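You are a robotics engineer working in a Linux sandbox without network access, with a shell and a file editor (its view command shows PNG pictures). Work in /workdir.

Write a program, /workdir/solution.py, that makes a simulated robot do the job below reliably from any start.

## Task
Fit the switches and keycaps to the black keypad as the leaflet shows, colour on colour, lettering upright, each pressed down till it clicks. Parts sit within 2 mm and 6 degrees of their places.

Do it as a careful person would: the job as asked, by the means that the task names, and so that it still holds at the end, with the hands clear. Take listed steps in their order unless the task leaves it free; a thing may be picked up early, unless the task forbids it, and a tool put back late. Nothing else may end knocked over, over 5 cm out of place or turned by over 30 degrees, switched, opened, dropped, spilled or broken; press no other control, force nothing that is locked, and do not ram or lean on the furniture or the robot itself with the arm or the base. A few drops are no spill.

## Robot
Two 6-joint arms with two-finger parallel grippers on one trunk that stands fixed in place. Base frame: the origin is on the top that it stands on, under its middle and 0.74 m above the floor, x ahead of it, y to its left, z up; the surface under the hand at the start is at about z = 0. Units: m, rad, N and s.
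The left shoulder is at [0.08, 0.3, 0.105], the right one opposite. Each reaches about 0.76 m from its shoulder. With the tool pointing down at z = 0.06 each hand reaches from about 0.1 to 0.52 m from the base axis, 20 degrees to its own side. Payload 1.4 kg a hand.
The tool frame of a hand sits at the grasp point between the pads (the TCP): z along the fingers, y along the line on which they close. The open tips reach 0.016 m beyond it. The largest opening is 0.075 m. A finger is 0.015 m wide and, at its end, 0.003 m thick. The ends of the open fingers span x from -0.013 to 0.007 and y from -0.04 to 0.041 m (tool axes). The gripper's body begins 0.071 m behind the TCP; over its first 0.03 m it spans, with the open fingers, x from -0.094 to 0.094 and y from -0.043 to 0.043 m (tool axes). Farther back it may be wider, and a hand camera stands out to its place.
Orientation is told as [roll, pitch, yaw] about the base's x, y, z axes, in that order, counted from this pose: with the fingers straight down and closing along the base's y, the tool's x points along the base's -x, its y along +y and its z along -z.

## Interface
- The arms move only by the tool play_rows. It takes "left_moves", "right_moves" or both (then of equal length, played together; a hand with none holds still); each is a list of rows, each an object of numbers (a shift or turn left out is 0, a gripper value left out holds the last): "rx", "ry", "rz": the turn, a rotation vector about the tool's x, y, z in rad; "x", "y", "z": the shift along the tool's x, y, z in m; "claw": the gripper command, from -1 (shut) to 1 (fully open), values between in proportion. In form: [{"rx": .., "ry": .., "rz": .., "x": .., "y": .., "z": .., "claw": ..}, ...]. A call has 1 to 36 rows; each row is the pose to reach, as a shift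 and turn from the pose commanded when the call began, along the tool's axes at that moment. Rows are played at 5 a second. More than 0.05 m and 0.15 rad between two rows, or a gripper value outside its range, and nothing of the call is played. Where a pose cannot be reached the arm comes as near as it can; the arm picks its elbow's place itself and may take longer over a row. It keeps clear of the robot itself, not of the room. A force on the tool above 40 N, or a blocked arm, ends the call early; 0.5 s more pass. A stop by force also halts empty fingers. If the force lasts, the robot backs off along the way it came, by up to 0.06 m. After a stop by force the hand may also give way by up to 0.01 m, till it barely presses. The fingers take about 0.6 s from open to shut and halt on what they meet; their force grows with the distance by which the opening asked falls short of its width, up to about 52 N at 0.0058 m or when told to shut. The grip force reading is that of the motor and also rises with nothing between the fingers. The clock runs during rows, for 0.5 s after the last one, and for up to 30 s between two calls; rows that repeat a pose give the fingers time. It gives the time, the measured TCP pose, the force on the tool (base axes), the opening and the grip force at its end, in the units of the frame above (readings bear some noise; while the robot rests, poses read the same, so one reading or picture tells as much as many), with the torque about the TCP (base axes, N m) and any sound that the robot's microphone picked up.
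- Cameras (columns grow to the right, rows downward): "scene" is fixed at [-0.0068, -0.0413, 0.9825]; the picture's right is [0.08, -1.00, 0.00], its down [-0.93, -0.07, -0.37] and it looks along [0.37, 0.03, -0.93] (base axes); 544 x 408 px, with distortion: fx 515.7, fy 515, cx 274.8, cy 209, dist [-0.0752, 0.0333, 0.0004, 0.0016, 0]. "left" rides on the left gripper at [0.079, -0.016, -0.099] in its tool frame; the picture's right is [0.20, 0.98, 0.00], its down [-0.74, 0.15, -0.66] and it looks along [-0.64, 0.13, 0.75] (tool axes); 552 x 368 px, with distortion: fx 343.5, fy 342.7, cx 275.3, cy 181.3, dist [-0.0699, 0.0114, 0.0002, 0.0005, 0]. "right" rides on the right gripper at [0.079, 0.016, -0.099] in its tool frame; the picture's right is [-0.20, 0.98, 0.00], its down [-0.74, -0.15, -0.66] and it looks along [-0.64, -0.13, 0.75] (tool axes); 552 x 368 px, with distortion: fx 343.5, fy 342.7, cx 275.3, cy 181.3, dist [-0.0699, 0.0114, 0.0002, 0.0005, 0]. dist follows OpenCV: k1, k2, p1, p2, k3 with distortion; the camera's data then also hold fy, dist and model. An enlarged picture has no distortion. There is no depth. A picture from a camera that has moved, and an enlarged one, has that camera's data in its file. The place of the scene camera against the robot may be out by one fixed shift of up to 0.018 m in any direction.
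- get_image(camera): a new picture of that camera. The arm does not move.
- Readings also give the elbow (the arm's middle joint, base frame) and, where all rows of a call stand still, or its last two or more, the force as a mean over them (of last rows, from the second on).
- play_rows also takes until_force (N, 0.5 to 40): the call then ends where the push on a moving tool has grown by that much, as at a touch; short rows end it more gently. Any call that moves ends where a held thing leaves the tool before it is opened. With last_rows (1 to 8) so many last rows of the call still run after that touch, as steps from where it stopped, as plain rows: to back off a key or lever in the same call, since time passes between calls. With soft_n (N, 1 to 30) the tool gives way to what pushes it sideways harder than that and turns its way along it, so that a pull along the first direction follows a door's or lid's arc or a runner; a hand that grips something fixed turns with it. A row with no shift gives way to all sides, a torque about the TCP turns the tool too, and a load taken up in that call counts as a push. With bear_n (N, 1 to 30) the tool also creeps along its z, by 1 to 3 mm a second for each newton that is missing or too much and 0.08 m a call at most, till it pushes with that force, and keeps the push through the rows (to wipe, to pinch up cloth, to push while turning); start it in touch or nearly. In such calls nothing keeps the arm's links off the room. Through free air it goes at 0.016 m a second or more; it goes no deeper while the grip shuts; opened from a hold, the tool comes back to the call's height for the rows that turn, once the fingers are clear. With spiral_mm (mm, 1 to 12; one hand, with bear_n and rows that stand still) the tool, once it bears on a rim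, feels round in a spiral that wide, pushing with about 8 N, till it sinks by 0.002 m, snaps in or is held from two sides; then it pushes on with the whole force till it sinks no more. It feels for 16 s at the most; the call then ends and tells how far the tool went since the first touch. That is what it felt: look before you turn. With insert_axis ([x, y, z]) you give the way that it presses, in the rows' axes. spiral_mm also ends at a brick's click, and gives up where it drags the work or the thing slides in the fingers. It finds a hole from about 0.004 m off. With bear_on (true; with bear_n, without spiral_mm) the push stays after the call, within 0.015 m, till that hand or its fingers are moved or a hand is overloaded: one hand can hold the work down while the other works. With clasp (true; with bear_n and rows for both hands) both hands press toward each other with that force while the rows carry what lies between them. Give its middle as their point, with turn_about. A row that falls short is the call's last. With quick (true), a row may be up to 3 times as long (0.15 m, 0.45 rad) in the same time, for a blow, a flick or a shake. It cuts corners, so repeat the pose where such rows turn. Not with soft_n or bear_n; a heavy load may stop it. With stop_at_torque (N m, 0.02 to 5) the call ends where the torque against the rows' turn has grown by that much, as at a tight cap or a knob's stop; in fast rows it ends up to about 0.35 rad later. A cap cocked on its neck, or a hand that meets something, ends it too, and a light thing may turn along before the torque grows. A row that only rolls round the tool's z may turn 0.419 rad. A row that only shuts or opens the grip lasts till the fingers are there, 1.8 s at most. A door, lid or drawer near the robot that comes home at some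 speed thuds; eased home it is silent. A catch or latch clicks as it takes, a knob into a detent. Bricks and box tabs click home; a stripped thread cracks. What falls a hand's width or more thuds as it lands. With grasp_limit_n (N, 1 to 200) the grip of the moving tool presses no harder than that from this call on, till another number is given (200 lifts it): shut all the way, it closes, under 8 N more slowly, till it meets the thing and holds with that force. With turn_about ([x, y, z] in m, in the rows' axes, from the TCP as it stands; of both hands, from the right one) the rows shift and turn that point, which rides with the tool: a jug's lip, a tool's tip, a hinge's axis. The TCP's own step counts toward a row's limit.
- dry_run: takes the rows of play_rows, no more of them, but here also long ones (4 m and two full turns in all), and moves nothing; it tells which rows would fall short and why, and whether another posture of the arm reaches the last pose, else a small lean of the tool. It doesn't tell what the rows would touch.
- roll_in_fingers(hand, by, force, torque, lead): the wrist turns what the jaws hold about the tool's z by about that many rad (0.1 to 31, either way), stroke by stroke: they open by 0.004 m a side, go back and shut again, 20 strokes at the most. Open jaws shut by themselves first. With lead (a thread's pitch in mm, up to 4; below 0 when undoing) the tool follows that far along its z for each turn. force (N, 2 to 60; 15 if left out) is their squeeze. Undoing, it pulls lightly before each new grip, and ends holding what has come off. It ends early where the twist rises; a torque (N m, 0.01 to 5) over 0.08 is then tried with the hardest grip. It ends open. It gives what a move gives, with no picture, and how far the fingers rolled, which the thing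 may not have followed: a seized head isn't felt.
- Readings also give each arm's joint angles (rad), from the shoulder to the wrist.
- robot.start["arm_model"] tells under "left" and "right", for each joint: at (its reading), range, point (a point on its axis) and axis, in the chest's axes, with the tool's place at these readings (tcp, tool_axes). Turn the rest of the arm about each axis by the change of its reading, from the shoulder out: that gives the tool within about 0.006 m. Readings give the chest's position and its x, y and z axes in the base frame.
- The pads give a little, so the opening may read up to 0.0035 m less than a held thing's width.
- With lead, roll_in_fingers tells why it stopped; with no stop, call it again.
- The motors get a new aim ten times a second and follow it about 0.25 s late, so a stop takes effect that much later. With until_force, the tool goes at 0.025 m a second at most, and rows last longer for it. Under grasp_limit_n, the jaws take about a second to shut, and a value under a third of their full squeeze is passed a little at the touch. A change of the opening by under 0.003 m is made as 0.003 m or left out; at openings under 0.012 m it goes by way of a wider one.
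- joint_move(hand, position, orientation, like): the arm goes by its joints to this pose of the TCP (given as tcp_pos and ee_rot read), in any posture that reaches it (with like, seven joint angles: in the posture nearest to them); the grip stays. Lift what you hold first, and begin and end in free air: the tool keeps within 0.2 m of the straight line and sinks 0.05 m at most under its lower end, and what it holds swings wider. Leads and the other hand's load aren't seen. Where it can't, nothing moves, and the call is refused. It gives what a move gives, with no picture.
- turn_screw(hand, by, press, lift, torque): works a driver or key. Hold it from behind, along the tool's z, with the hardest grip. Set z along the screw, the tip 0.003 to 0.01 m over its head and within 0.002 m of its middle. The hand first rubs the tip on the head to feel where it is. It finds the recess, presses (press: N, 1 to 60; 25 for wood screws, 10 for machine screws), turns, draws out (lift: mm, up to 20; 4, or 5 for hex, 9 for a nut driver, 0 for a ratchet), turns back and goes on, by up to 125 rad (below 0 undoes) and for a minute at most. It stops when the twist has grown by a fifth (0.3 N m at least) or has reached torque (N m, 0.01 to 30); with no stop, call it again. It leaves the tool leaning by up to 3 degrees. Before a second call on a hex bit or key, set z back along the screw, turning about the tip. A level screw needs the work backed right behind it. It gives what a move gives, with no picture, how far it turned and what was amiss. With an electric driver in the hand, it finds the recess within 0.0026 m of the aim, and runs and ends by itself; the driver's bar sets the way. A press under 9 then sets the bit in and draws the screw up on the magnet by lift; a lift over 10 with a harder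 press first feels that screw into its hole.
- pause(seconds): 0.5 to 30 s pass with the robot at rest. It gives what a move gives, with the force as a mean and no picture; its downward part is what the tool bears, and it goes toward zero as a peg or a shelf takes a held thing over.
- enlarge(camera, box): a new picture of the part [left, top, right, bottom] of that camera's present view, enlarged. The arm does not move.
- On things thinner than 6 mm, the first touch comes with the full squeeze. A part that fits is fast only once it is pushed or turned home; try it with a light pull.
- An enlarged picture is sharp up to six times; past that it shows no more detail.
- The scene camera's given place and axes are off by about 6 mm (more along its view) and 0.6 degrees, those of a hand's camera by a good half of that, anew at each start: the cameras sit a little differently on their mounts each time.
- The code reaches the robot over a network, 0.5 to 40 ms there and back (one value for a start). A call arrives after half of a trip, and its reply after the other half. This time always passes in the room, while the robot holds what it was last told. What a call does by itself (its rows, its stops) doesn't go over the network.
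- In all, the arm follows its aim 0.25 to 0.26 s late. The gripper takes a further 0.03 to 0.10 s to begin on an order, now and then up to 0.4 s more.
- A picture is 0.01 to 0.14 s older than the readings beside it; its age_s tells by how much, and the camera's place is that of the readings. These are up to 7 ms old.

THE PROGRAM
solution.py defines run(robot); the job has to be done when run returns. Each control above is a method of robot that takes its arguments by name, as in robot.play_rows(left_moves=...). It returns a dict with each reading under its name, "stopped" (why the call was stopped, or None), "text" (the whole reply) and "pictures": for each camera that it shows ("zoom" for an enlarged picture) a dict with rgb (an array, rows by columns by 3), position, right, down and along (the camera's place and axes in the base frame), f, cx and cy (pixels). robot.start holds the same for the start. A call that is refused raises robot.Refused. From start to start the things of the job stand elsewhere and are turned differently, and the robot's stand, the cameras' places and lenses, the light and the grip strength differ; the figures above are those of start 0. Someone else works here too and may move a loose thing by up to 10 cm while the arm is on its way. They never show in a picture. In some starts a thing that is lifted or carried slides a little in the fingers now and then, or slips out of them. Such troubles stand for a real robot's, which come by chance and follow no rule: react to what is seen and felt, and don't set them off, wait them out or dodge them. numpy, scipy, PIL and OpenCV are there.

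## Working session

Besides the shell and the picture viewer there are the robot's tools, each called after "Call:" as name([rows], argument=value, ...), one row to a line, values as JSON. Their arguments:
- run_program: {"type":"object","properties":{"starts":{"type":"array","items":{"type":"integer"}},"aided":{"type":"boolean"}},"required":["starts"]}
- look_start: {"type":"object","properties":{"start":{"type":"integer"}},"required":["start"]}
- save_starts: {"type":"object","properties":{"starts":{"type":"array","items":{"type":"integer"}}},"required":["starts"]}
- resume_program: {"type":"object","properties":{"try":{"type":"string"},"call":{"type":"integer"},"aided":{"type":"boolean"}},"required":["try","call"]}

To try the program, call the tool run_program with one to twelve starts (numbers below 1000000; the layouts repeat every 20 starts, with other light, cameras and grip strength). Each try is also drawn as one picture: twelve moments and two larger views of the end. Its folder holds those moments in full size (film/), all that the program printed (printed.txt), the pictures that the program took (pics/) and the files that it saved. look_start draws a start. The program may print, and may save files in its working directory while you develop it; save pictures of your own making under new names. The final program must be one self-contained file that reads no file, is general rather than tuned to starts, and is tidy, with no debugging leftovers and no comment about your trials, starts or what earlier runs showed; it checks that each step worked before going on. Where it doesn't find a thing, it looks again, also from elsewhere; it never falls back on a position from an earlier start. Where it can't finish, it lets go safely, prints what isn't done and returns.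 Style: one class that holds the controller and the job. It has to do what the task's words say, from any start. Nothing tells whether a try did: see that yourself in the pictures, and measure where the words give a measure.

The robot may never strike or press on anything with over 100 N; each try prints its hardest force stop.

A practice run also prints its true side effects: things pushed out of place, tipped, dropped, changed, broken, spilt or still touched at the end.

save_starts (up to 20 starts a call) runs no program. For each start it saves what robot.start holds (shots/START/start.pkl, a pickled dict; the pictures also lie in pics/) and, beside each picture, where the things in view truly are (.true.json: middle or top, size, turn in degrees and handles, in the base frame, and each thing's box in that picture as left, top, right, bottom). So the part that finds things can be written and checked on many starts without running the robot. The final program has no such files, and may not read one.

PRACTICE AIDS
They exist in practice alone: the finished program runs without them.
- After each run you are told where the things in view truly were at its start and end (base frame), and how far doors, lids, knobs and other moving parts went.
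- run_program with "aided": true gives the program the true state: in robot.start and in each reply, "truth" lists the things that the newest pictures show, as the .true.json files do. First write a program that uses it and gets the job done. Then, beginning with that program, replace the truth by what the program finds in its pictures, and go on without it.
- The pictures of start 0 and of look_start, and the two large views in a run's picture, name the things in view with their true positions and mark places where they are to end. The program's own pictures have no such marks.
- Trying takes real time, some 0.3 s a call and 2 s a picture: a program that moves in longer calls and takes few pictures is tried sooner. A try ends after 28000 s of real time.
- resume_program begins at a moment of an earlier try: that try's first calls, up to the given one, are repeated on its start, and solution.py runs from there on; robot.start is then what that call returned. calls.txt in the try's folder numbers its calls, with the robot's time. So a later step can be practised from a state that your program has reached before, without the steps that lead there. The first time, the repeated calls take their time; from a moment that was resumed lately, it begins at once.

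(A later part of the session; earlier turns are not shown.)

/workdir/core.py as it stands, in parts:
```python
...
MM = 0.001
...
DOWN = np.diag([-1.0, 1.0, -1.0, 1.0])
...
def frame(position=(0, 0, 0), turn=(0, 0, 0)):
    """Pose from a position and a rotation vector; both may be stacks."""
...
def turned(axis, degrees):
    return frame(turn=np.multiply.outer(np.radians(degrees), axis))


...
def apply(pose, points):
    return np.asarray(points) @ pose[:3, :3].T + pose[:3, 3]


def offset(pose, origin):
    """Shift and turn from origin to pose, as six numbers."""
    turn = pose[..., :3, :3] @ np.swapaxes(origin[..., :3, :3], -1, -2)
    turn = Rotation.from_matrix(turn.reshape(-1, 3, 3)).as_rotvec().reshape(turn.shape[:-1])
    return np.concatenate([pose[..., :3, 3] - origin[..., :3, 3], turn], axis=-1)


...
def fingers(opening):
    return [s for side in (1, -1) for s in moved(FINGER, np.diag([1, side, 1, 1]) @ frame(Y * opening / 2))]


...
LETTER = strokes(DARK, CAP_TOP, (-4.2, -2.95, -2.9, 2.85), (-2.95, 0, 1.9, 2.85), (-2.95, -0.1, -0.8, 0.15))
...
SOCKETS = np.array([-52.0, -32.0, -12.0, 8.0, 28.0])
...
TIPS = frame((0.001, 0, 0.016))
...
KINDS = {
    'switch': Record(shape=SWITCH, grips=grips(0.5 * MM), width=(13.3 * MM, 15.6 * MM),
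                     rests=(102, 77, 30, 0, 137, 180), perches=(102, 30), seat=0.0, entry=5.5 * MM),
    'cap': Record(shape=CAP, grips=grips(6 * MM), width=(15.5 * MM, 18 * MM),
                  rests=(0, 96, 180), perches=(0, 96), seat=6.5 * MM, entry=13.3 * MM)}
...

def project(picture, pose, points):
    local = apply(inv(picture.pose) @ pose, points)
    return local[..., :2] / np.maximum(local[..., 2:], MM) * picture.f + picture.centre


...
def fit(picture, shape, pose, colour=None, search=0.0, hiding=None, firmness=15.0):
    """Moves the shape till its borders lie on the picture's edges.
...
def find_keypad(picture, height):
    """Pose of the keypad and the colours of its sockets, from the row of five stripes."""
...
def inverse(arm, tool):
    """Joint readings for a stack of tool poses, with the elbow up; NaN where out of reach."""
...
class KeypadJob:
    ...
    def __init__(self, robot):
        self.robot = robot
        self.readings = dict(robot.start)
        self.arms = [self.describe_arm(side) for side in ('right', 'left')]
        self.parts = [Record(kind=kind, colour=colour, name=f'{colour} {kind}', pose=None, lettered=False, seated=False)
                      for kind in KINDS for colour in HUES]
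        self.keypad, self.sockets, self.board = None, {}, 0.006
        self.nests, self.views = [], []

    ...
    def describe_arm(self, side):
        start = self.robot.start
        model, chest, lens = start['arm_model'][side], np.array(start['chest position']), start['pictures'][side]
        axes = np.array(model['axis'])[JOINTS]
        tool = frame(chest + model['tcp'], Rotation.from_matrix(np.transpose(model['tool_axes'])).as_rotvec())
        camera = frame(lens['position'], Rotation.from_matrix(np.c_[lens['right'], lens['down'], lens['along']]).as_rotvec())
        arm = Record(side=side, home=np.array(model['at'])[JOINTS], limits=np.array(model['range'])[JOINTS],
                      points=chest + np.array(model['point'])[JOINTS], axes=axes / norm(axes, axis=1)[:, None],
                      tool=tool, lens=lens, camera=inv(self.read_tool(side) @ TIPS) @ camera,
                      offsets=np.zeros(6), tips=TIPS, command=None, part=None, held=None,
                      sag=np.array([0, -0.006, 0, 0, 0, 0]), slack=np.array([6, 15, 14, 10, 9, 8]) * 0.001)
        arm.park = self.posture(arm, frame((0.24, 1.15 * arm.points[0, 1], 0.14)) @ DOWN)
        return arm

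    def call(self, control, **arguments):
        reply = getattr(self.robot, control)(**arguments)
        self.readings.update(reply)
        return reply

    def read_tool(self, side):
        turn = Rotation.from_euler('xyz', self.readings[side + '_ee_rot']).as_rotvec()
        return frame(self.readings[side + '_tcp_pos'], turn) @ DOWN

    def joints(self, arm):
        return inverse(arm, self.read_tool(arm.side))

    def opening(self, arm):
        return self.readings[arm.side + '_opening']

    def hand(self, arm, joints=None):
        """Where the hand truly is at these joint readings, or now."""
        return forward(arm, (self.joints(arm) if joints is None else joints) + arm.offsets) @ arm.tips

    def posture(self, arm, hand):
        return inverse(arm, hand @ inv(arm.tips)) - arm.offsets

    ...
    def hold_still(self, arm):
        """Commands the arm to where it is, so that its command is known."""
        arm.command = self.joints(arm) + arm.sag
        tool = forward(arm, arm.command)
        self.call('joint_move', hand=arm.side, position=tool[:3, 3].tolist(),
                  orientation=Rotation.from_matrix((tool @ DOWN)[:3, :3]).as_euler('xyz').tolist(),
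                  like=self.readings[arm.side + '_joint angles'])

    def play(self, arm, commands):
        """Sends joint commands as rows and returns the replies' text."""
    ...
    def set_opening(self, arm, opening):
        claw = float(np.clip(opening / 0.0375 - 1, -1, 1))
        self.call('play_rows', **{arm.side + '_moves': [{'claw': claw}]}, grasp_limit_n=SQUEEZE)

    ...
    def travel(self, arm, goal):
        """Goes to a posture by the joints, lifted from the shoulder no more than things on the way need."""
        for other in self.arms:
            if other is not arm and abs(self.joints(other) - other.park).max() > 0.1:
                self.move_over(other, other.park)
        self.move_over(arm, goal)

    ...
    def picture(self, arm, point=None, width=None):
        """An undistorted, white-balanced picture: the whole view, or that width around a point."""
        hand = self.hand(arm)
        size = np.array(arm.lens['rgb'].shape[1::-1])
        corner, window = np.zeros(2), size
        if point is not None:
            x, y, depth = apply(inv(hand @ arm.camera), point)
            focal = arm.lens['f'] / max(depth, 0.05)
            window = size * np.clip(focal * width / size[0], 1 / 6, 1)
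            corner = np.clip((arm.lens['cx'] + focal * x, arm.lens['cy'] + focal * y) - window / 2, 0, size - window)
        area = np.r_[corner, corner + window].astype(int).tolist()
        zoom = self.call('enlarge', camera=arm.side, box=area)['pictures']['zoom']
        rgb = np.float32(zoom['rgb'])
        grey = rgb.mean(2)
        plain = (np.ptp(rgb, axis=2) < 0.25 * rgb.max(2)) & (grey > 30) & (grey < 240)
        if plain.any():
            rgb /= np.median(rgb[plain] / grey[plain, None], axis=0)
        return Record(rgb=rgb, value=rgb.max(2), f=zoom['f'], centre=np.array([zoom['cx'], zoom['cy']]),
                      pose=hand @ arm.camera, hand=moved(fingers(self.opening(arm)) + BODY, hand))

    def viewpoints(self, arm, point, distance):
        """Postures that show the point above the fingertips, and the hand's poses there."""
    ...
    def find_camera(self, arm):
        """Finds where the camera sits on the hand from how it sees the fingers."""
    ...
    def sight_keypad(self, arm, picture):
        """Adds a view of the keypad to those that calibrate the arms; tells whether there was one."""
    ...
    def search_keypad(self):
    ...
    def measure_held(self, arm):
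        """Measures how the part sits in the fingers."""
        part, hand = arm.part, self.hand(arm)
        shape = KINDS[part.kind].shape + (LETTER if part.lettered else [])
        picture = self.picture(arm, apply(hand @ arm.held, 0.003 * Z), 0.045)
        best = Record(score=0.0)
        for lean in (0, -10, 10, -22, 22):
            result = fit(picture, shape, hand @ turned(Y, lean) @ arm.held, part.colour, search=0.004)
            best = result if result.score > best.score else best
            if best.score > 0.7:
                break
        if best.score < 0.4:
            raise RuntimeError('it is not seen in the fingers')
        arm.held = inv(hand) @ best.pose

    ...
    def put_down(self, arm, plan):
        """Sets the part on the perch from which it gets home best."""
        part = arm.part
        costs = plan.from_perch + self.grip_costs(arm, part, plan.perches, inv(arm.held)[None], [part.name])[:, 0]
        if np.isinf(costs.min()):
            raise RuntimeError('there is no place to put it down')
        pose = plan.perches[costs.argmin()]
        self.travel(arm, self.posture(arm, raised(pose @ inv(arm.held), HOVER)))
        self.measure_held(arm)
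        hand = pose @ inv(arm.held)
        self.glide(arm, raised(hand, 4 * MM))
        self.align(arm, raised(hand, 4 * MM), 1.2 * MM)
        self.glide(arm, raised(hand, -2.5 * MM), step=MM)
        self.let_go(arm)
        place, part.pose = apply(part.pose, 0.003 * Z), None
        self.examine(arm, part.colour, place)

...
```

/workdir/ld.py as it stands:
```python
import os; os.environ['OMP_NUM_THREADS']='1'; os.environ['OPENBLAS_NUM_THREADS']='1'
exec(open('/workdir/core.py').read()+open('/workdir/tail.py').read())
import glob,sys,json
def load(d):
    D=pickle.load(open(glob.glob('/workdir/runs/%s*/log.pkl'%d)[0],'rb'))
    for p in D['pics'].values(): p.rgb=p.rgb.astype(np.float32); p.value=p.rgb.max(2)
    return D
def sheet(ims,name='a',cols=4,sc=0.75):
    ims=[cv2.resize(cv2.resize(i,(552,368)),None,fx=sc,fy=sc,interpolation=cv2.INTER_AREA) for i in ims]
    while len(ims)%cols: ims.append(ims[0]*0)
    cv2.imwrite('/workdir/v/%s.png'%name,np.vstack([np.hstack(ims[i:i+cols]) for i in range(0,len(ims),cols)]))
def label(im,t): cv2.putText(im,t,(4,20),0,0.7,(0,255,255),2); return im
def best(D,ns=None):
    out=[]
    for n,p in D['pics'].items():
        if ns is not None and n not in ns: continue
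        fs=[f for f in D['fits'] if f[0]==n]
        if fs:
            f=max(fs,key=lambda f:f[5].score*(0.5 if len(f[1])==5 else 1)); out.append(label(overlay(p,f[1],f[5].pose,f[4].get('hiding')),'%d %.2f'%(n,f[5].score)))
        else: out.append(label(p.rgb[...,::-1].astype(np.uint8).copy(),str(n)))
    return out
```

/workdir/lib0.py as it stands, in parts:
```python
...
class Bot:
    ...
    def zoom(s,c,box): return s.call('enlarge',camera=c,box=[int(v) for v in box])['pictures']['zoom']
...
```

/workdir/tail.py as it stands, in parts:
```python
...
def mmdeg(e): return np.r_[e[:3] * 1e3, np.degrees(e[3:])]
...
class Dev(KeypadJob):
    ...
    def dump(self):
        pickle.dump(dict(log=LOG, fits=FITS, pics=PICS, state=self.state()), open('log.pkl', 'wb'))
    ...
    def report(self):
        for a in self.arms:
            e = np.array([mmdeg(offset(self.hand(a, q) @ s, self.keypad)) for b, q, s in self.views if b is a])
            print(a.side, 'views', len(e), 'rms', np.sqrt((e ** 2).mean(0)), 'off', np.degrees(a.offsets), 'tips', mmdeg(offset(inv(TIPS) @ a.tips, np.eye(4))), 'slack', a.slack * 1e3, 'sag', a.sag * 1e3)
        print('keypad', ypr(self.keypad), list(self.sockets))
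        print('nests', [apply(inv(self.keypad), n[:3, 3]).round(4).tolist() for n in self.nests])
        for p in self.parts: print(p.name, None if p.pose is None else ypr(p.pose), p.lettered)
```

View /workdir/v/a.png

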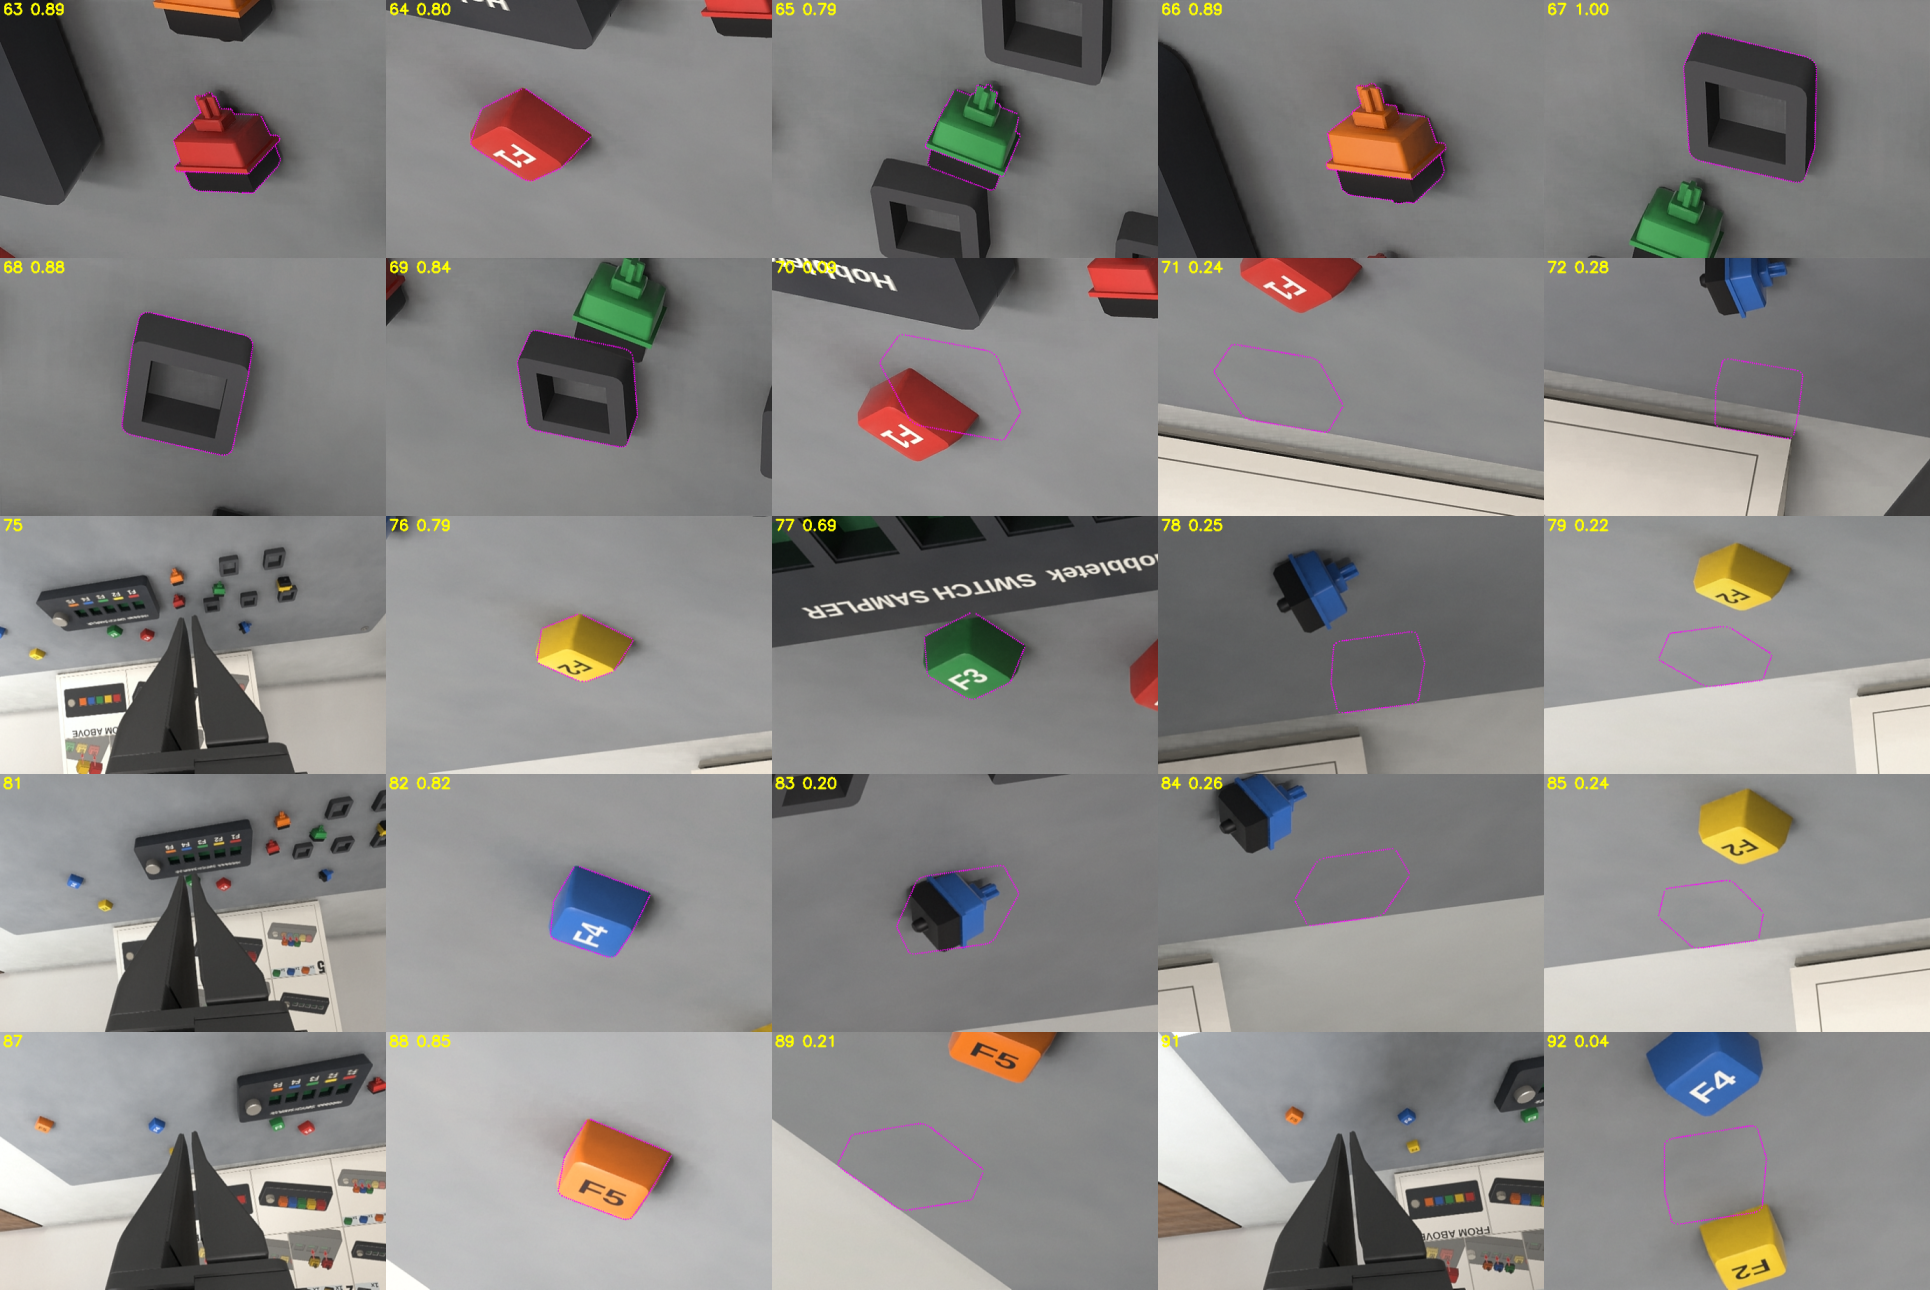

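```bash
cd /workdir && python3 - <<'E'
exec(open('ld.py').read())
D=load('014'); job=Dev.__new__(Dev); vars(job).update(D['state'])
for a,q,s in job.views: print(a.side,q,mmdeg(offset(job.hand(a,q)@s,job.keypad)),'d',norm((inv(a.camera)@s)[:3,3]).round(3))
for n,p in D['pics'].items():
    if n>50 and p.f<400:
        r=find_keypad(p,0.024)
        if r.score>0.3: print(n,p.side,p.q,round(r.score,2),mmdeg(offset(r.pose,job.keypad)))
for f in sorted(glob.glob('runs/014_start5/pics/*zoom.json'))[24:33]: print(json.load(open(f)))
E
```

```text
right [ 0.78 -0.14  1.88  1.22  1.75  0.75] [ 0.8   0.34  0.03  0.08  0.18 -0.05] d 0.28
right [ 1.01 -0.06  2.2   0.83  2.03 -1.89] [ 0.04  0.43  0.17  0.95 -0.11  0.38] d 0.189
right [ 0.49  0.28  1.58  1.34  1.3  -1.88] [-0.28 -0.76 -0.52  0.03  0.19 -0.31] d 0.188
right [ 1.02  0.32  1.76  1.18  2.03 -1.3 ] [-0.24 -0.41  0.66  0.34 -0.22  0.32] d 0.188
right [ 0.34 -0.04  2.01  0.84  1.13 -0.9 ] [ 0.84  0.16 -0.26  0.32  0.55  0.06] d 0.183
right [ 0.57  0.4   1.43  1.29  1.53 -0.22] [-0.41  0.35 -0.67 -0.07  0.38  0.32] d 0.188
right [0.1  0.45 1.58 1.33 1.07 1.1 ] [-1.44 -0.36  0.47 -0.27  0.2  -0.09] d 0.19
right [0.06 0.09 2.05 0.97 1.02 1.63] [ 0.75 -0.38  0.1   0.55 -0.27 -0.15] d 0.19
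right [0.79 0.32 1.59 1.36 2.03 1.88] [-0.24 -0.26  0.15 -0.24 -0.14  0.38] d 0.198
left [ 1.28  0.65  1.26  1.07  2.06 -1.9 ] [-0.35 -0.41  1.11 -0.15  0.57 -0.45] d 0.192
left [ 1.29  0.93  0.76  1.42  2.09 -1.61] [-0.27  0.46  1.26 -0.02  0.39 -0.38] d 0.19
left [ 0.66  0.49  1.13  1.31  1.11 -1.12] [ 0.22  0.8  -2.29 -0.71  0.01  0.11] d 0.299
left [ 0.91  0.47  1.4   0.78  1.37 -0.36] [-0.86 -0.86 -0.41 -0.44  0.1  -0.02] d 0.194
left [1.11 0.13 1.62 0.88 1.72 0.27] [ 0.64  0.07  0.24 -0.16  0.31 -0.03] d 0.298
left [1.   0.93 0.56 1.41 1.69 0.46] [ 0.85  1.24 -0.53 -0.13  0.77  0.03] d 0.189
left [1.11 0.61 1.2  0.98 1.94 0.77] [-0.3  -0.65  1.16 -0.26  0.44  0.12] d 0.193
left [0.67 0.77 1.06 1.22 1.07 1.74] [ 0.14  0.35 -1.36 -0.33  0.4  -0.25] d 0.187
75 right [1.02 0.29 1.32 1.39 1.77 1.03] 1.0 [-0.93  1.77 -2.07  0.13  3.74 -0.38]
81 right [ 0.76 -0.13  1.77  1.3   1.72  0.77] 1.0 [ 1.31 -0.27 -1.13  0.15  3.89 -0.23]
87 right [ 0.23 -0.4   1.97  1.3   1.6   0.26] 0.98 [ 2.48 -1.97  2.25 -0.17 -4.75 -0.03]
{'position': [0.1426, 0.2293, 0.2472], 'right': [-0.2527, 0.9659, -0.0568], 'down': [0.5607, 0.1941, 0.8049], 'along': [0.7885, 0.1715, -0.5906], 'f': 2040.5, 'cx': 85.7, 'cy': 665.2, 'age_s': 0.049}
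{'position': [0.1426, 0.2293, 0.2472], 'right': [-0.2527, 0.9659, -0.0568], 'down': [0.5607, 0.1941, 0.8049], 'along': [0.7885, 0.1716, -0.5906], 'f': 1883.5, 'cx': 1440.2, 'cy': 567.0, 'age_s': 0.025}
{'position': [0.1426, 0.2293, 0.2472], 'right': [-0.2527, 0.9659, -0.0568], 'down': [0.5607, 0.1941, 0.8049], 'along': [0.7884, 0.1716, -0.5907], 'f': 1872.1, 'cx': 1531.6, 'cy': 390.4, 'age_s': 0.025}
{'position': [0.1453, 0.1036, 0.2461], 'right': [-0.2465, 0.9688, -0.0278], 'down': [0.5733, 0.1689, 0.8017], 'along': [0.7813, 0.1817, -0.597], 'f': 322.4, 'cx': 275.7, 'cy': 183.3, 'age_s': 0.033}
{'position': [0.1453, 0.1032, 0.2459], 'right': [-0.2499, 0.9679, -0.0278], 'down': [0.5719, 0.1708, 0.8023], 'along': [0.7813, 0.1846, -0.5962], 'f': 1881.9, 'cx': 1373.2, 'cy': 805.5, 'age_s': 0.023}
{'position': [0.1457, 0.1026, 0.246], 'right': [-0.2541, 0.9667, -0.0275], 'down': [0.5708, 0.1728, 0.8028], 'along': [0.7809, 0.1884, -0.5957], 'f': 1848.3, 'cx': 1559.9, 'cy': 579.3, 'age_s': 0.019}
{'position': [0.1458, 0.1025, 0.246], 'right': [-0.2547, 0.9666, -0.0276], 'down': [0.5705, 0.1731, 0.8029], 'along': [0.7809, 0.1888, -0.5955], 'f': 1966.8, 'cx': 1003.8, 'cy': 794.6, 'age_s': 0.019}
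{'position': [0.1458, 0.1025, 0.2461], 'right': [-0.2546, 0.9666, -0.0277], 'down': [0.5704, 0.1732, 0.8029], 'along': [0.781, 0.1887, -0.5954], 'f': 1854.7, 'cx': 1382.5, 'cy': 1037.3, 'age_s': 0.022}
{'position': [0.1458, 0.1024, 0.2461], 'right': [-0.2546, 0.9666, -0.0278], 'down': [0.5704, 0.1732, 0.8029], 'along': [0.781, 0.1886, -0.5954], 'f': 1962.2, 'cx': 903.9, 'cy': 933.8, 'age_s': 0.025}
```

```bash
cd /workdir && python3 - <<'E'
s=open('/workdir/core.py').read()
def rep(a,b):
    global s
    assert s.count(a)==1,(s.count(a),a); s=s.replace(a,b)
rep("""        self.readings = dict(robot.start)
""","""        self.readings, self.tools = {}, {}
        self.take_readings(robot.start)
""")
rep("""        camera = frame(lens['position'], Rotation.from_matrix(np.c_[lens['right'], lens['down'], lens['along']]).as_rotvec())
""","""        mount = inv(self.tools[side]) @ camera_pose(lens)
""")
rep("lens=lens, camera=inv(self.read_tool(side) @ TIPS) @ camera,","lens=lens, mount=mount, camera=inv(TIPS) @ mount,")
rep("""        self.readings.update(reply)
        return reply

    def read_tool(self, side):
        turn = Rotation.from_euler('xyz', self.readings[side + '_ee_rot']).as_rotvec()
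        return frame(self.readings[side + '_tcp_pos'], turn) @ DOWN
""","""        self.take_readings(reply)
        return reply

    def take_readings(self, reply):
        self.readings.update(reply)
        for side in ('right', 'left'):
            if side + '_tcp_pos' in reply:
                turn = Rotation.from_euler('xyz', reply[side + '_ee_rot']).as_rotvec()
                self.tools[side] = frame(reply[side + '_tcp_pos'], turn) @ DOWN
""")
rep("inverse(arm, self.read_tool(arm.side))","inverse(arm, self.tools[arm.side])")
rep("""def project(picture, pose, points):""","""def camera_pose(data):
    return frame(data['position'], Rotation.from_matrix(np.c_[data['right'], data['down'], data['along']]).as_rotvec())


def project(picture, pose, points):""")
rep("""        hand = self.hand(arm)
        size = np.array""","""        size = np.array""")
rep("x, y, depth = apply(inv(hand @ arm.camera), point)","x, y, depth = apply(inv(self.hand(arm) @ arm.camera), point)")
rep("""        rgb = np.float32(zoom['rgb'])
""","""        self.tools[arm.side] = camera_pose(zoom) @ inv(arm.mount)
        hand, rgb = self.hand(arm), np.float32(zoom['rgb'])
""")
rep("""            hand = self.hand(arm)
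            picture = self.picture(arm, apply(hand, Z * -0.012), 0.085)
            result = fit(picture, fingers(self.opening(arm)), hand, search""","""            picture = self.picture(arm, apply(self.hand(arm), Z * -0.012), 0.085)
            result = fit(picture, fingers(self.opening(arm)), self.hand(arm), search""")
rep("""        part, hand = arm.part, self.hand(arm)
        shape = KINDS[part.kind].shape + (LETTER if part.lettered else [])
        picture = self.picture(arm, apply(hand @ arm.held, 0.003 * Z), 0.045)
        best = Record(score=0.0)
""","""        part = arm.part
        shape = KINDS[part.kind].shape + (LETTER if part.lettered else [])
        picture = self.picture(arm, apply(self.hand(arm) @ arm.held, 0.003 * Z), 0.045)
        hand, best = self.hand(arm), Record(score=0.0)
""")
open('/workdir/core.py','w').write(s)
E
cat > e7.py <<'E'
def run(robot):
    job = Dev(robot); t = time.time(); rng = np.random.default_rng(0)
    try:
        for arm in job.arms: job.hold_still(arm); job.find_camera(arm)
        arm = job.arms[0]; np.set_printoptions(precision=1)
        job.travel(arm, job.posture(arm, frame((0.33, -0.12, 0.08)) @ turned(Z, 90) @ DOWN))
        def show(tag): print('%-8s' % tag, 'q', (job.joints(arm) - q0) * 1e3, 'lead', (arm.command - job.joints(arm)) * 1e3)
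        q0 = job.joints(arm); sg = np.array([1, -1, 1, -1, 1, 1.])
        for d in (1, -1):
            job.play(arm, np.linspace(arm.command, q0 + d * sg * 0.06, 5)[1:]); show('ramp')
            for i in range(5): job.call('pause', seconds=0.5 if i < 4 else 3); show('pause')
            for i in range(7): job.play(arm, [arm.command + d * sg * 0.0015]); show('step')
            job.call('pause', seconds=2); show('pause')
        job.search_keypad(); job.extra = []
        for arm in job.arms:
            job.set_opening(arm, 0.075); point = apply(job.keypad, X * SOCKETS[2] * MM)
            C = np.vstack([job.viewpoints(arm, point + d, r)[0] for r in (0.18, 0.23, 0.3, 0.38) for d in (0 * X, 0.03 * Y)])
            C = C[rng.permutation(len(C))[:26]]
            while len(C):
                k = norm(C - job.joints(arm), axis=1).argmin(); job.travel(arm, C[k]); C = np.delete(C, k, 0)
                if job.sight_keypad(arm, job.picture(arm, apply(job.keypad, X * SOCKETS[2] * MM), 0.15)): job.extra.append(arm.command - job.joints(arm))
        np.set_printoptions(precision=2); job.report()
    except Exception: traceback.print_exc(file=__import__('sys').stdout)
    finally: job.dump(); print('real', time.time() - t, 'cpu', time.process_time())
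E
cat core.py tail.py e7.py > solution.py
```

```text
(no output)
```

Call:
run_program(starts=[5,7])

```text
start 5: the program ran to its end; ended at 223 s after 148 calls; force stops 0; side effects: none; picture: runs/015_start5/film.png
truly, at the start (base frame, m): red key switch middle [0.36, -0.028, 0.013], turned -166.0 degrees; red keycap middle [0.43, -0.096, 0.012], turned -49.0 degrees; yellow key switch middle [0.358, 0.111, 0.014], turned -2.0 degrees; yellow keycap middle [0.443, -0.306, 0.012], turned -73.0 degrees; green key switch middle [0.349, 0.028, 0.013], turned 168.0 degrees; green keycap middle [0.409, -0.143, 0.012], turned 113.0 degrees; blue key switch middle [0.44, 0.064, 0.013], turned 108.0 degrees; blue keycap middle [0.371, -0.318, 0.012], turned 131.0 degrees; orange key switch middle [0.319, -0.021, 0.013], turned -172.0 degrees; orange keycap middle [0.333, -0.467, 0.012], turned 36.0 degrees; keypad case middle [0.345, -0.13, 0.022], turned -90.0 degrees; grey job board middle [0.355, -0.13, 0.008], turned -90.0 degrees; keypad leaflet middle [0.63, -0.127, 0.133], turned -89.0 degrees
truly, at the end (base frame, m): red key switch middle [0.36, -0.028, 0.013], turned -166.0 degrees; red keycap middle [0.43, -0.096, 0.012], turned -49.0 degrees; yellow key switch middle [0.358, 0.111, 0.014], turned -2.0 degrees; yellow keycap middle [0.443, -0.306, 0.012], turned -73.0 degrees; green key switch middle [0.349, 0.028, 0.013], turned 168.0 degrees; green keycap middle [0.409, -0.143, 0.012], turned 113.0 degrees; blue key switch middle [0.44, 0.064, 0.013], turned 108.0 degrees; blue keycap middle [0.371, -0.318, 0.012], turned 131.0 degrees; orange key switch middle [0.319, -0.021, 0.013], turned -172.0 degrees; orange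 keycap middle [0.333, -0.467, 0.012], turned 36.0 degrees; keypad case middle [0.345, -0.13, 0.022], turned -90.0 degrees; grey job board middle [0.355, -0.13, 0.008], turned -90.0 degrees; keypad leaflet middle [0.63, -0.127, 0.133], turned -89.0 degrees
.  -23.8  13.2 -11.1  11.8   7.2]
step     q [ 61.2 -42.5  53.2 -55.   54.2  59. ] lead [  6.3 -25.   14.3 -12.5  13.3   8.5]
step     q [ 61.2 -42.5  53.5 -55.3  54.2  59. ] lead [  7.8 -26.5  15.5 -13.7  14.8  10. ]
step     q [ 63.7 -51.2  62.3 -66.2  57.3  57.4] lead [  6.8 -19.3   8.2  -4.3  13.2  13.1]
pause    q [ 66.9 -52.6  63.1 -66.8  60.5  64.4] lead [  3.6 -17.9   7.4  -3.7  10.    6.1]
ramp     q [-54.7  34.5 -27.2  32.3 -39.3 -42. ] lead [ -5.3  25.5 -32.8  27.7 -20.7 -18. ]
pause    q [-57.9  42.1 -38.7  50.1 -54.1 -53.2] lead [ -2.1  17.9 -21.3   9.9  -5.9  -6.8]
pause    q [-57.8  42.7 -39.4  50.3 -54.1 -53.1] lead [ -2.2  17.3 -20.6   9.7  -5.9  -6.9]
pause    q [-58.   43.  -40.2  50.8 -54.1 -53.3] lead [ -2.   17.  -19.8   9.2  -5.9  -6.7]
pause    q [-58.1  43.3 -40.6  50.9 -54.1 -53.5] lead [ -1.9  16.7 -19.4   9.1  -5.9  -6.5]
pause    q [-58.4  43.1 -40.6  48.8 -53.8 -51.6] lead [ -1.6  16.9 -19.4  11.2  -6.2  -8.4]
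step     q [-58.4  43.1 -41.   49.2 -53.8 -51.6] lead [ -3.1  18.4 -20.5  12.3  -7.7  -9.9]
step     q [-58.5  43.4 -41.4  49.3 -53.8 -51.8] lead [ -4.5  19.6 -21.6  13.7  -9.2 -11.2]
step     q [-58.5  43.9 -42.2  49.5 -53.8 -51.7] lead [ -6.   20.6 -22.3  15.  -10.7 -12.8]
step     q [-58.5  43.9 -42.5  49.9 -53.8 -51.7] lead [ -7.5  22.1 -23.5  16.1 -12.2 -14.3]
step     q [-58.6  44.2 -42.6  49.7 -53.8 -51.9] lead [ -8.9  23.3 -24.9  17.8 -13.7 -15.6]
step     q [-66.4  50.4 -45.8  56.9 -60.4 -62.2] lead [ -2.6  18.6 -23.2  12.1  -8.6  -6.8]
step     q [-66.8  49.9 -46.5  58.6 -63.1 -63.9] lead [ -3.7  20.6 -24.   11.9  -7.4  -6.6]
pause    q [-67.1  51.1 -48.4  59.5 -63.1 -64.2] lead [ -3.4  19.4 -22.1  11.   -7.4  -6.3]
right views 23 rms [0.9  0.87 0.52 0.28 0.39 0.23] off [-0.24 -0.19  0.5  -0.28  1.75 -2.09] tips [-0.21 -1.01 -0.3   0.12  0.1  -0.06] slack [ 5.63 19.26 17.77 11.17 14.6  17.07] sag [-0.05 -1.24 -2.76  1.61  1.41 -1.07]
left views 24 rms [0.99 1.01 1.34 0.33 0.35 0.24] off [ 1.63  0.57  0.59 -3.66  0.97 -1.16] tips [-0.76 -0.82 -3.14 -0.14  0.26  0.14] slack [ 5.51 23.56 17.17 17.31 17.26 14.75] sag [-0.32 -2.38 -1.83 -1.3  -0.73  1.28]
keypad [ 346.26 -137.5    25.26    0.    -91.63] ['red', 'yellow', 'green', 'blue', 'orange']
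nests []
red switch None False
yellow switch None False
green switch None False
blue switch None False
orange switch None False
red cap None False
yellow cap None False
green cap None False
blue cap None False
orange cap None False
real 161.02497386932373 cpu 28.916820071

start 7: the program ran to its end; ended at 227 s after 149 calls; force stops 0; side effects: none; picture: runs/015_start7/film.png
truly, at the start (base frame, m): red key switch middle [0.412, 0.048, 0.013], turned 21.0 degrees; red keycap middle [0.412, -0.302, 0.012], turned -36.0 degrees; yellow key switch middle [0.338, 0.221, 0.013], turned 146.0 degrees; yellow keycap middle [0.476, -0.211, 0.012], turned 77.0 degrees; green key switch middle [0.317, -0.226, 0.013], turned 150.0 degrees; green keycap middle [0.449, -0.023, 0.012], turned -151.0 degrees; blue key switch middle [0.466, 0.133, 0.013], turned 13.0 degrees; blue keycap middle [0.468, -0.257, 0.012], turned -99.0 degrees; orange key switch middle [0.41, -0.036, 0.013], turned 17.0 degrees; orange keycap middle [0.333, -0.386, 0.012], turned -46.0 degrees; keypad case middle [0.345, -0.08, 0.022], turned -90.0 degrees; grey job board middle [0.355, -0.08, 0.008], turned -90.0 degrees; keypad leaflet middle [0.63, -0.08, 0.133], turned -90.0 degrees
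truly, at the end (base frame, m): red key switch middle [0.412, 0.048, 0.013], turned 21.0 degrees; red keycap middle [0.412, -0.302, 0.012], turned -36.0 degrees; yellow key switch middle [0.338, 0.221, 0.013], turned 146.0 degrees; yellow keycap middle [0.476, -0.211, 0.012], turned 77.0 degrees; green key switch middle [0.317, -0.226, 0.013], turned 150.0 degrees; green keycap middle [0.449, -0.023, 0.012], turned -151.0 degrees; blue key switch middle [0.466, 0.133, 0.013], turned 13.0 degrees; blue keycap middle [0.468, -0.257, 0.012], turned -99.0 degrees; orange key switch middle [0.41, -0.036, 0.013], turned 17.0 degrees; orange keycap middle [0.333, -0.386, 0.012], turned -46.0 degrees; keypad case middle [0.345, -0.08, 0.022], turned -90.0 degrees; grey job board middle [0.355, -0.08, 0.008], turned -90.0 degrees; keypad leaflet middle [0.63, -0.08, 0.133], turned -90.0 degrees
 [  8.5 -23.2  14.7 -15.8  12.1  13.5]
step     q [ 61.2 -42.9  51.4 -50.1  54.1  56.2] lead [  6.3 -24.6  16.1 -17.4  13.4  11.3]
step     q [ 62.1 -44.5  52.8 -53.2  54.9  61.1] lead [  6.9 -24.5  16.2 -15.8  14.1   7.9]
step     q [ 64.4 -44.5  52.7 -53.2  59.1  60.2] lead [  6.1 -26.   17.8 -17.3  11.4  10.3]
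pause    q [ 65.6 -46.   55.5 -59.4  62.7  63.2] lead [  4.9 -24.5  15.  -11.1   7.8   7.3]
ramp     q [-56.7  42.4 -41.7  40.1 -44.1 -42.4] lead [ -3.3  17.6 -18.3  19.9 -15.9 -17.6]
pause    q [-57.   42.7 -41.4  47.4 -52.  -50.2] lead [ -3.   17.3 -18.6  12.6  -8.   -9.8]
pause    q [-56.9  43.2 -42.5  48.  -52.  -50.2] lead [ -3.1  16.8 -17.5  12.   -8.   -9.8]
pause    q [-57.1  43.5 -42.9  48.1 -52.  -50.3] lead [ -2.9  16.5 -17.1  11.9  -8.   -9.7]
pause    q [-57.   44.1 -44.   48.7 -52.  -50.3] lead [ -3.   15.9 -16.   11.3  -8.   -9.7]
pause    q [-58.2  42.9 -44.   48.7 -53.6 -51.5] lead [ -1.8  17.1 -16.   11.3  -6.4  -8.5]
step     q [-57.9  43.1 -44.3  48.8 -53.6 -51.3] lead [ -3.6  18.4 -17.2  12.7  -7.9 -10.2]
step     q [-57.8  50.6 -55.1  55.7 -53.8 -51.2] lead [ -5.2  12.4  -7.9   7.3  -9.2 -11.8]
step     q [-58.2  49.9 -54.4  56.3 -53.  -51.5] lead [ -6.3  14.6 -10.1   8.2 -11.5 -13. ]
step     q [-57.7  50.  -54.5  56.4 -52.9 -53.1] lead [ -8.3  16.  -11.5   9.6 -13.1 -12.9]
step     q [-62.5  50.  -54.5  56.2 -61.5 -53.4] lead [ -5.   17.5 -13.   11.3  -6.  -14.1]
step     q [-62.3  51.1 -55.5  59.1 -61.  -56.3] lead [ -6.7  17.9 -13.5   9.9  -8.  -12.7]
step     q [-62.5  51.4 -56.   59.3 -61.  -56.4] lead [ -8.   19.1 -14.5  11.2  -9.5 -14.1]
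pause    q [-62.4  52.  -56.7  59.4 -61.  -56.4] lead [ -8.1  18.5 -13.8  11.1  -9.5 -14.1]
right views 20 rms [1.05 1.34 0.95 0.31 0.48 0.42] off [-0.05  0.28  1.19 -1.14  1.53  1.69] tips [ 0.48  1.18 -2.35  0.09 -0.07  0.03] slack [ 6.09 19.48 17.29 14.94 13.98 16.34] sag [-0.21  0.08 -5.68  1.65  0.44 -0.55]
left views 16 rms [1.06 1.1  0.96 0.28 0.32 0.33] off [-0.93  0.57  1.07  0.09  0.1   2.9 ] tips [ 0.85 -1.   -2.01 -0.16 -0.13 -0.09] slack [ 6.8  22.18 18.23 14.99 17.91 15.1 ] sag [ 0.85 -0.93 -3.04  0.74  0.58  1.23]
keypad [346.88 -81.2   22.86   0.   -89.78] ['red', 'yellow', 'green', 'blue', 'orange']
nests []
red switch None False
yellow switch None False
green switch None False
blue switch None False
orange switch None False
red cap None False
yellow cap None False
green cap None False
blue cap None False
orange cap None False
real 160.20743489265442 cpu 23.736333553
```

```bash
cd /workdir; head -30 runs/015_start5/printed.txt
```

```text
ramp     q [ 55.4 -36.5  40.7 -41.7  43.8  42.7] lead [  4.6 -23.5  19.3 -18.3  16.2  17.3]
pause    q [ 55.4 -36.7  42.9 -44.5  47.5  48.6] lead [  4.6 -23.3  17.1 -15.5  12.5  11.4]
pause    q [ 55.4 -36.7  42.9 -44.5  47.5  48.6] lead [  4.6 -23.3  17.1 -15.5  12.5  11.4]
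pause    q [ 55.8 -37.3  43.7 -44.7  47.5  46.9] lead [  4.2 -22.7  16.3 -15.3  12.5  13.1]
pause    q [ 56.  -37.5  44.  -44.8  47.5  47.1] lead [  4.  -22.5  16.  -15.2  12.5  12.9]
pause    q [ 56.1 -38.3  45.4 -45.4  47.5  47.3] lead [  3.9 -21.7  14.6 -14.6  12.5  12.7]
step     q [ 55.7 -38.7  48.  -49.6  46.8  48.9] lead [  5.8 -22.8  13.5 -11.9  14.7  12.6]
step     q [ 58.1 -42.   51.7 -54.1  51.1  54.1] lead [  4.9 -21.   11.3  -8.9  11.9   8.9]
step     q [ 60.4 -41.4  51.  -53.2  53.3  56.3] lead [  4.1 -23.1  13.5 -11.3  11.2   8.2]
step     q [ 61.  -42.2  52.8 -54.9  54.2  58.8] lead [  5.  -23.8  13.2 -11.1  11.8   7.2]
step     q [ 61.2 -42.5  53.2 -55.   54.2  59. ] lead [  6.3 -25.   14.3 -12.5  13.3   8.5]
step     q [ 61.2 -42.5  53.5 -55.3  54.2  59. ] lead [  7.8 -26.5  15.5 -13.7  14.8  10. ]
step     q [ 63.7 -51.2  62.3 -66.2  57.3  57.4] lead [  6.8 -19.3   8.2  -4.3  13.2  13.1]
pause    q [ 66.9 -52.6  63.1 -66.8  60.5  64.4] lead [  3.6 -17.9   7.4  -3.7  10.    6.1]
ramp     q [-54.7  34.5 -27.2  32.3 -39.3 -42. ] lead [ -5.3  25.5 -32.8  27.7 -20.7 -18. ]
pause    q [-57.9  42.1 -38.7  50.1 -54.1 -53.2] lead [ -2.1  17.9 -21.3   9.9  -5.9  -6.8]
pause    q [-57.8  42.7 -39.4  50.3 -54.1 -53.1] lead [ -2.2  17.3 -20.6   9.7  -5.9  -6.9]
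pause    q [-58.   43.  -40.2  50.8 -54.1 -53.3] lead [ -2.   17.  -19.8   9.2  -5.9  -6.7]
pause    q [-58.1  43.3 -40.6  50.9 -54.1 -53.5] lead [ -1.9  16.7 -19.4   9.1  -5.9  -6.5]
pause    q [-58.4  43.1 -40.6  48.8 -53.8 -51.6] lead [ -1.6  16.9 -19.4  11.2  -6.2  -8.4]
step     q [-58.4  43.1 -41.   49.2 -53.8 -51.6] lead [ -3.1  18.4 -20.5  12.3  -7.7  -9.9]
step     q [-58.5  43.4 -41.4  49.3 -53.8 -51.8] lead [ -4.5  19.6 -21.6  13.7  -9.2 -11.2]
step     q [-58.5  43.9 -42.2  49.5 -53.8 -51.7] lead [ -6.   20.6 -22.3  15.  -10.7 -12.8]
step     q [-58.5  43.9 -42.5  49.9 -53.8 -51.7] lead [ -7.5  22.1 -23.5  16.1 -12.2 -14.3]
step     q [-58.6  44.2 -42.6  49.7 -53.8 -51.9] lead [ -8.9  23.3 -24.9  17.8 -13.7 -15.6]
step     q [-66.4  50.4 -45.8  56.9 -60.4 -62.2] lead [ -2.6  18.6 -23.2  12.1  -8.6  -6.8]
step     q [-66.8  49.9 -46.5  58.6 -63.1 -63.9] lead [ -3.7  20.6 -24.   11.9  -7.4  -6.6]
pause    q [-67.1  51.1 -48.4  59.5 -63.1 -64.2] lead [ -3.4  19.4 -22.1  11.   -7.4  -6.3]
right views 23 rms [0.9  0.87 0.52 0.28 0.39 0.23] off [-0.24 -0.19  0.5  -0.28  1.75 -2.09] tips [-0.21 -1.01 -0.3   0.12  0.1  -0.06] slack [ 5.63 19.26 17.77 11.17 14.6  17.07] sag [-0.05 -1.24 -2.76  1.61  1.41 -1.07]
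left views 24 rms [0.99 1.01 1.34 0.33 0.35 0.24] off [ 1.63  0.57  0.59 -3.66  0.97 -1.16] tips [-0.76 -0.82 -3.14 -0.14  0.26  0.14] slack [ 5.51 23.56 17.17 17.31 17.26 14.75] sag [-0.32 -2.38 -1.83 -1.3  -0.73  1.28]
```

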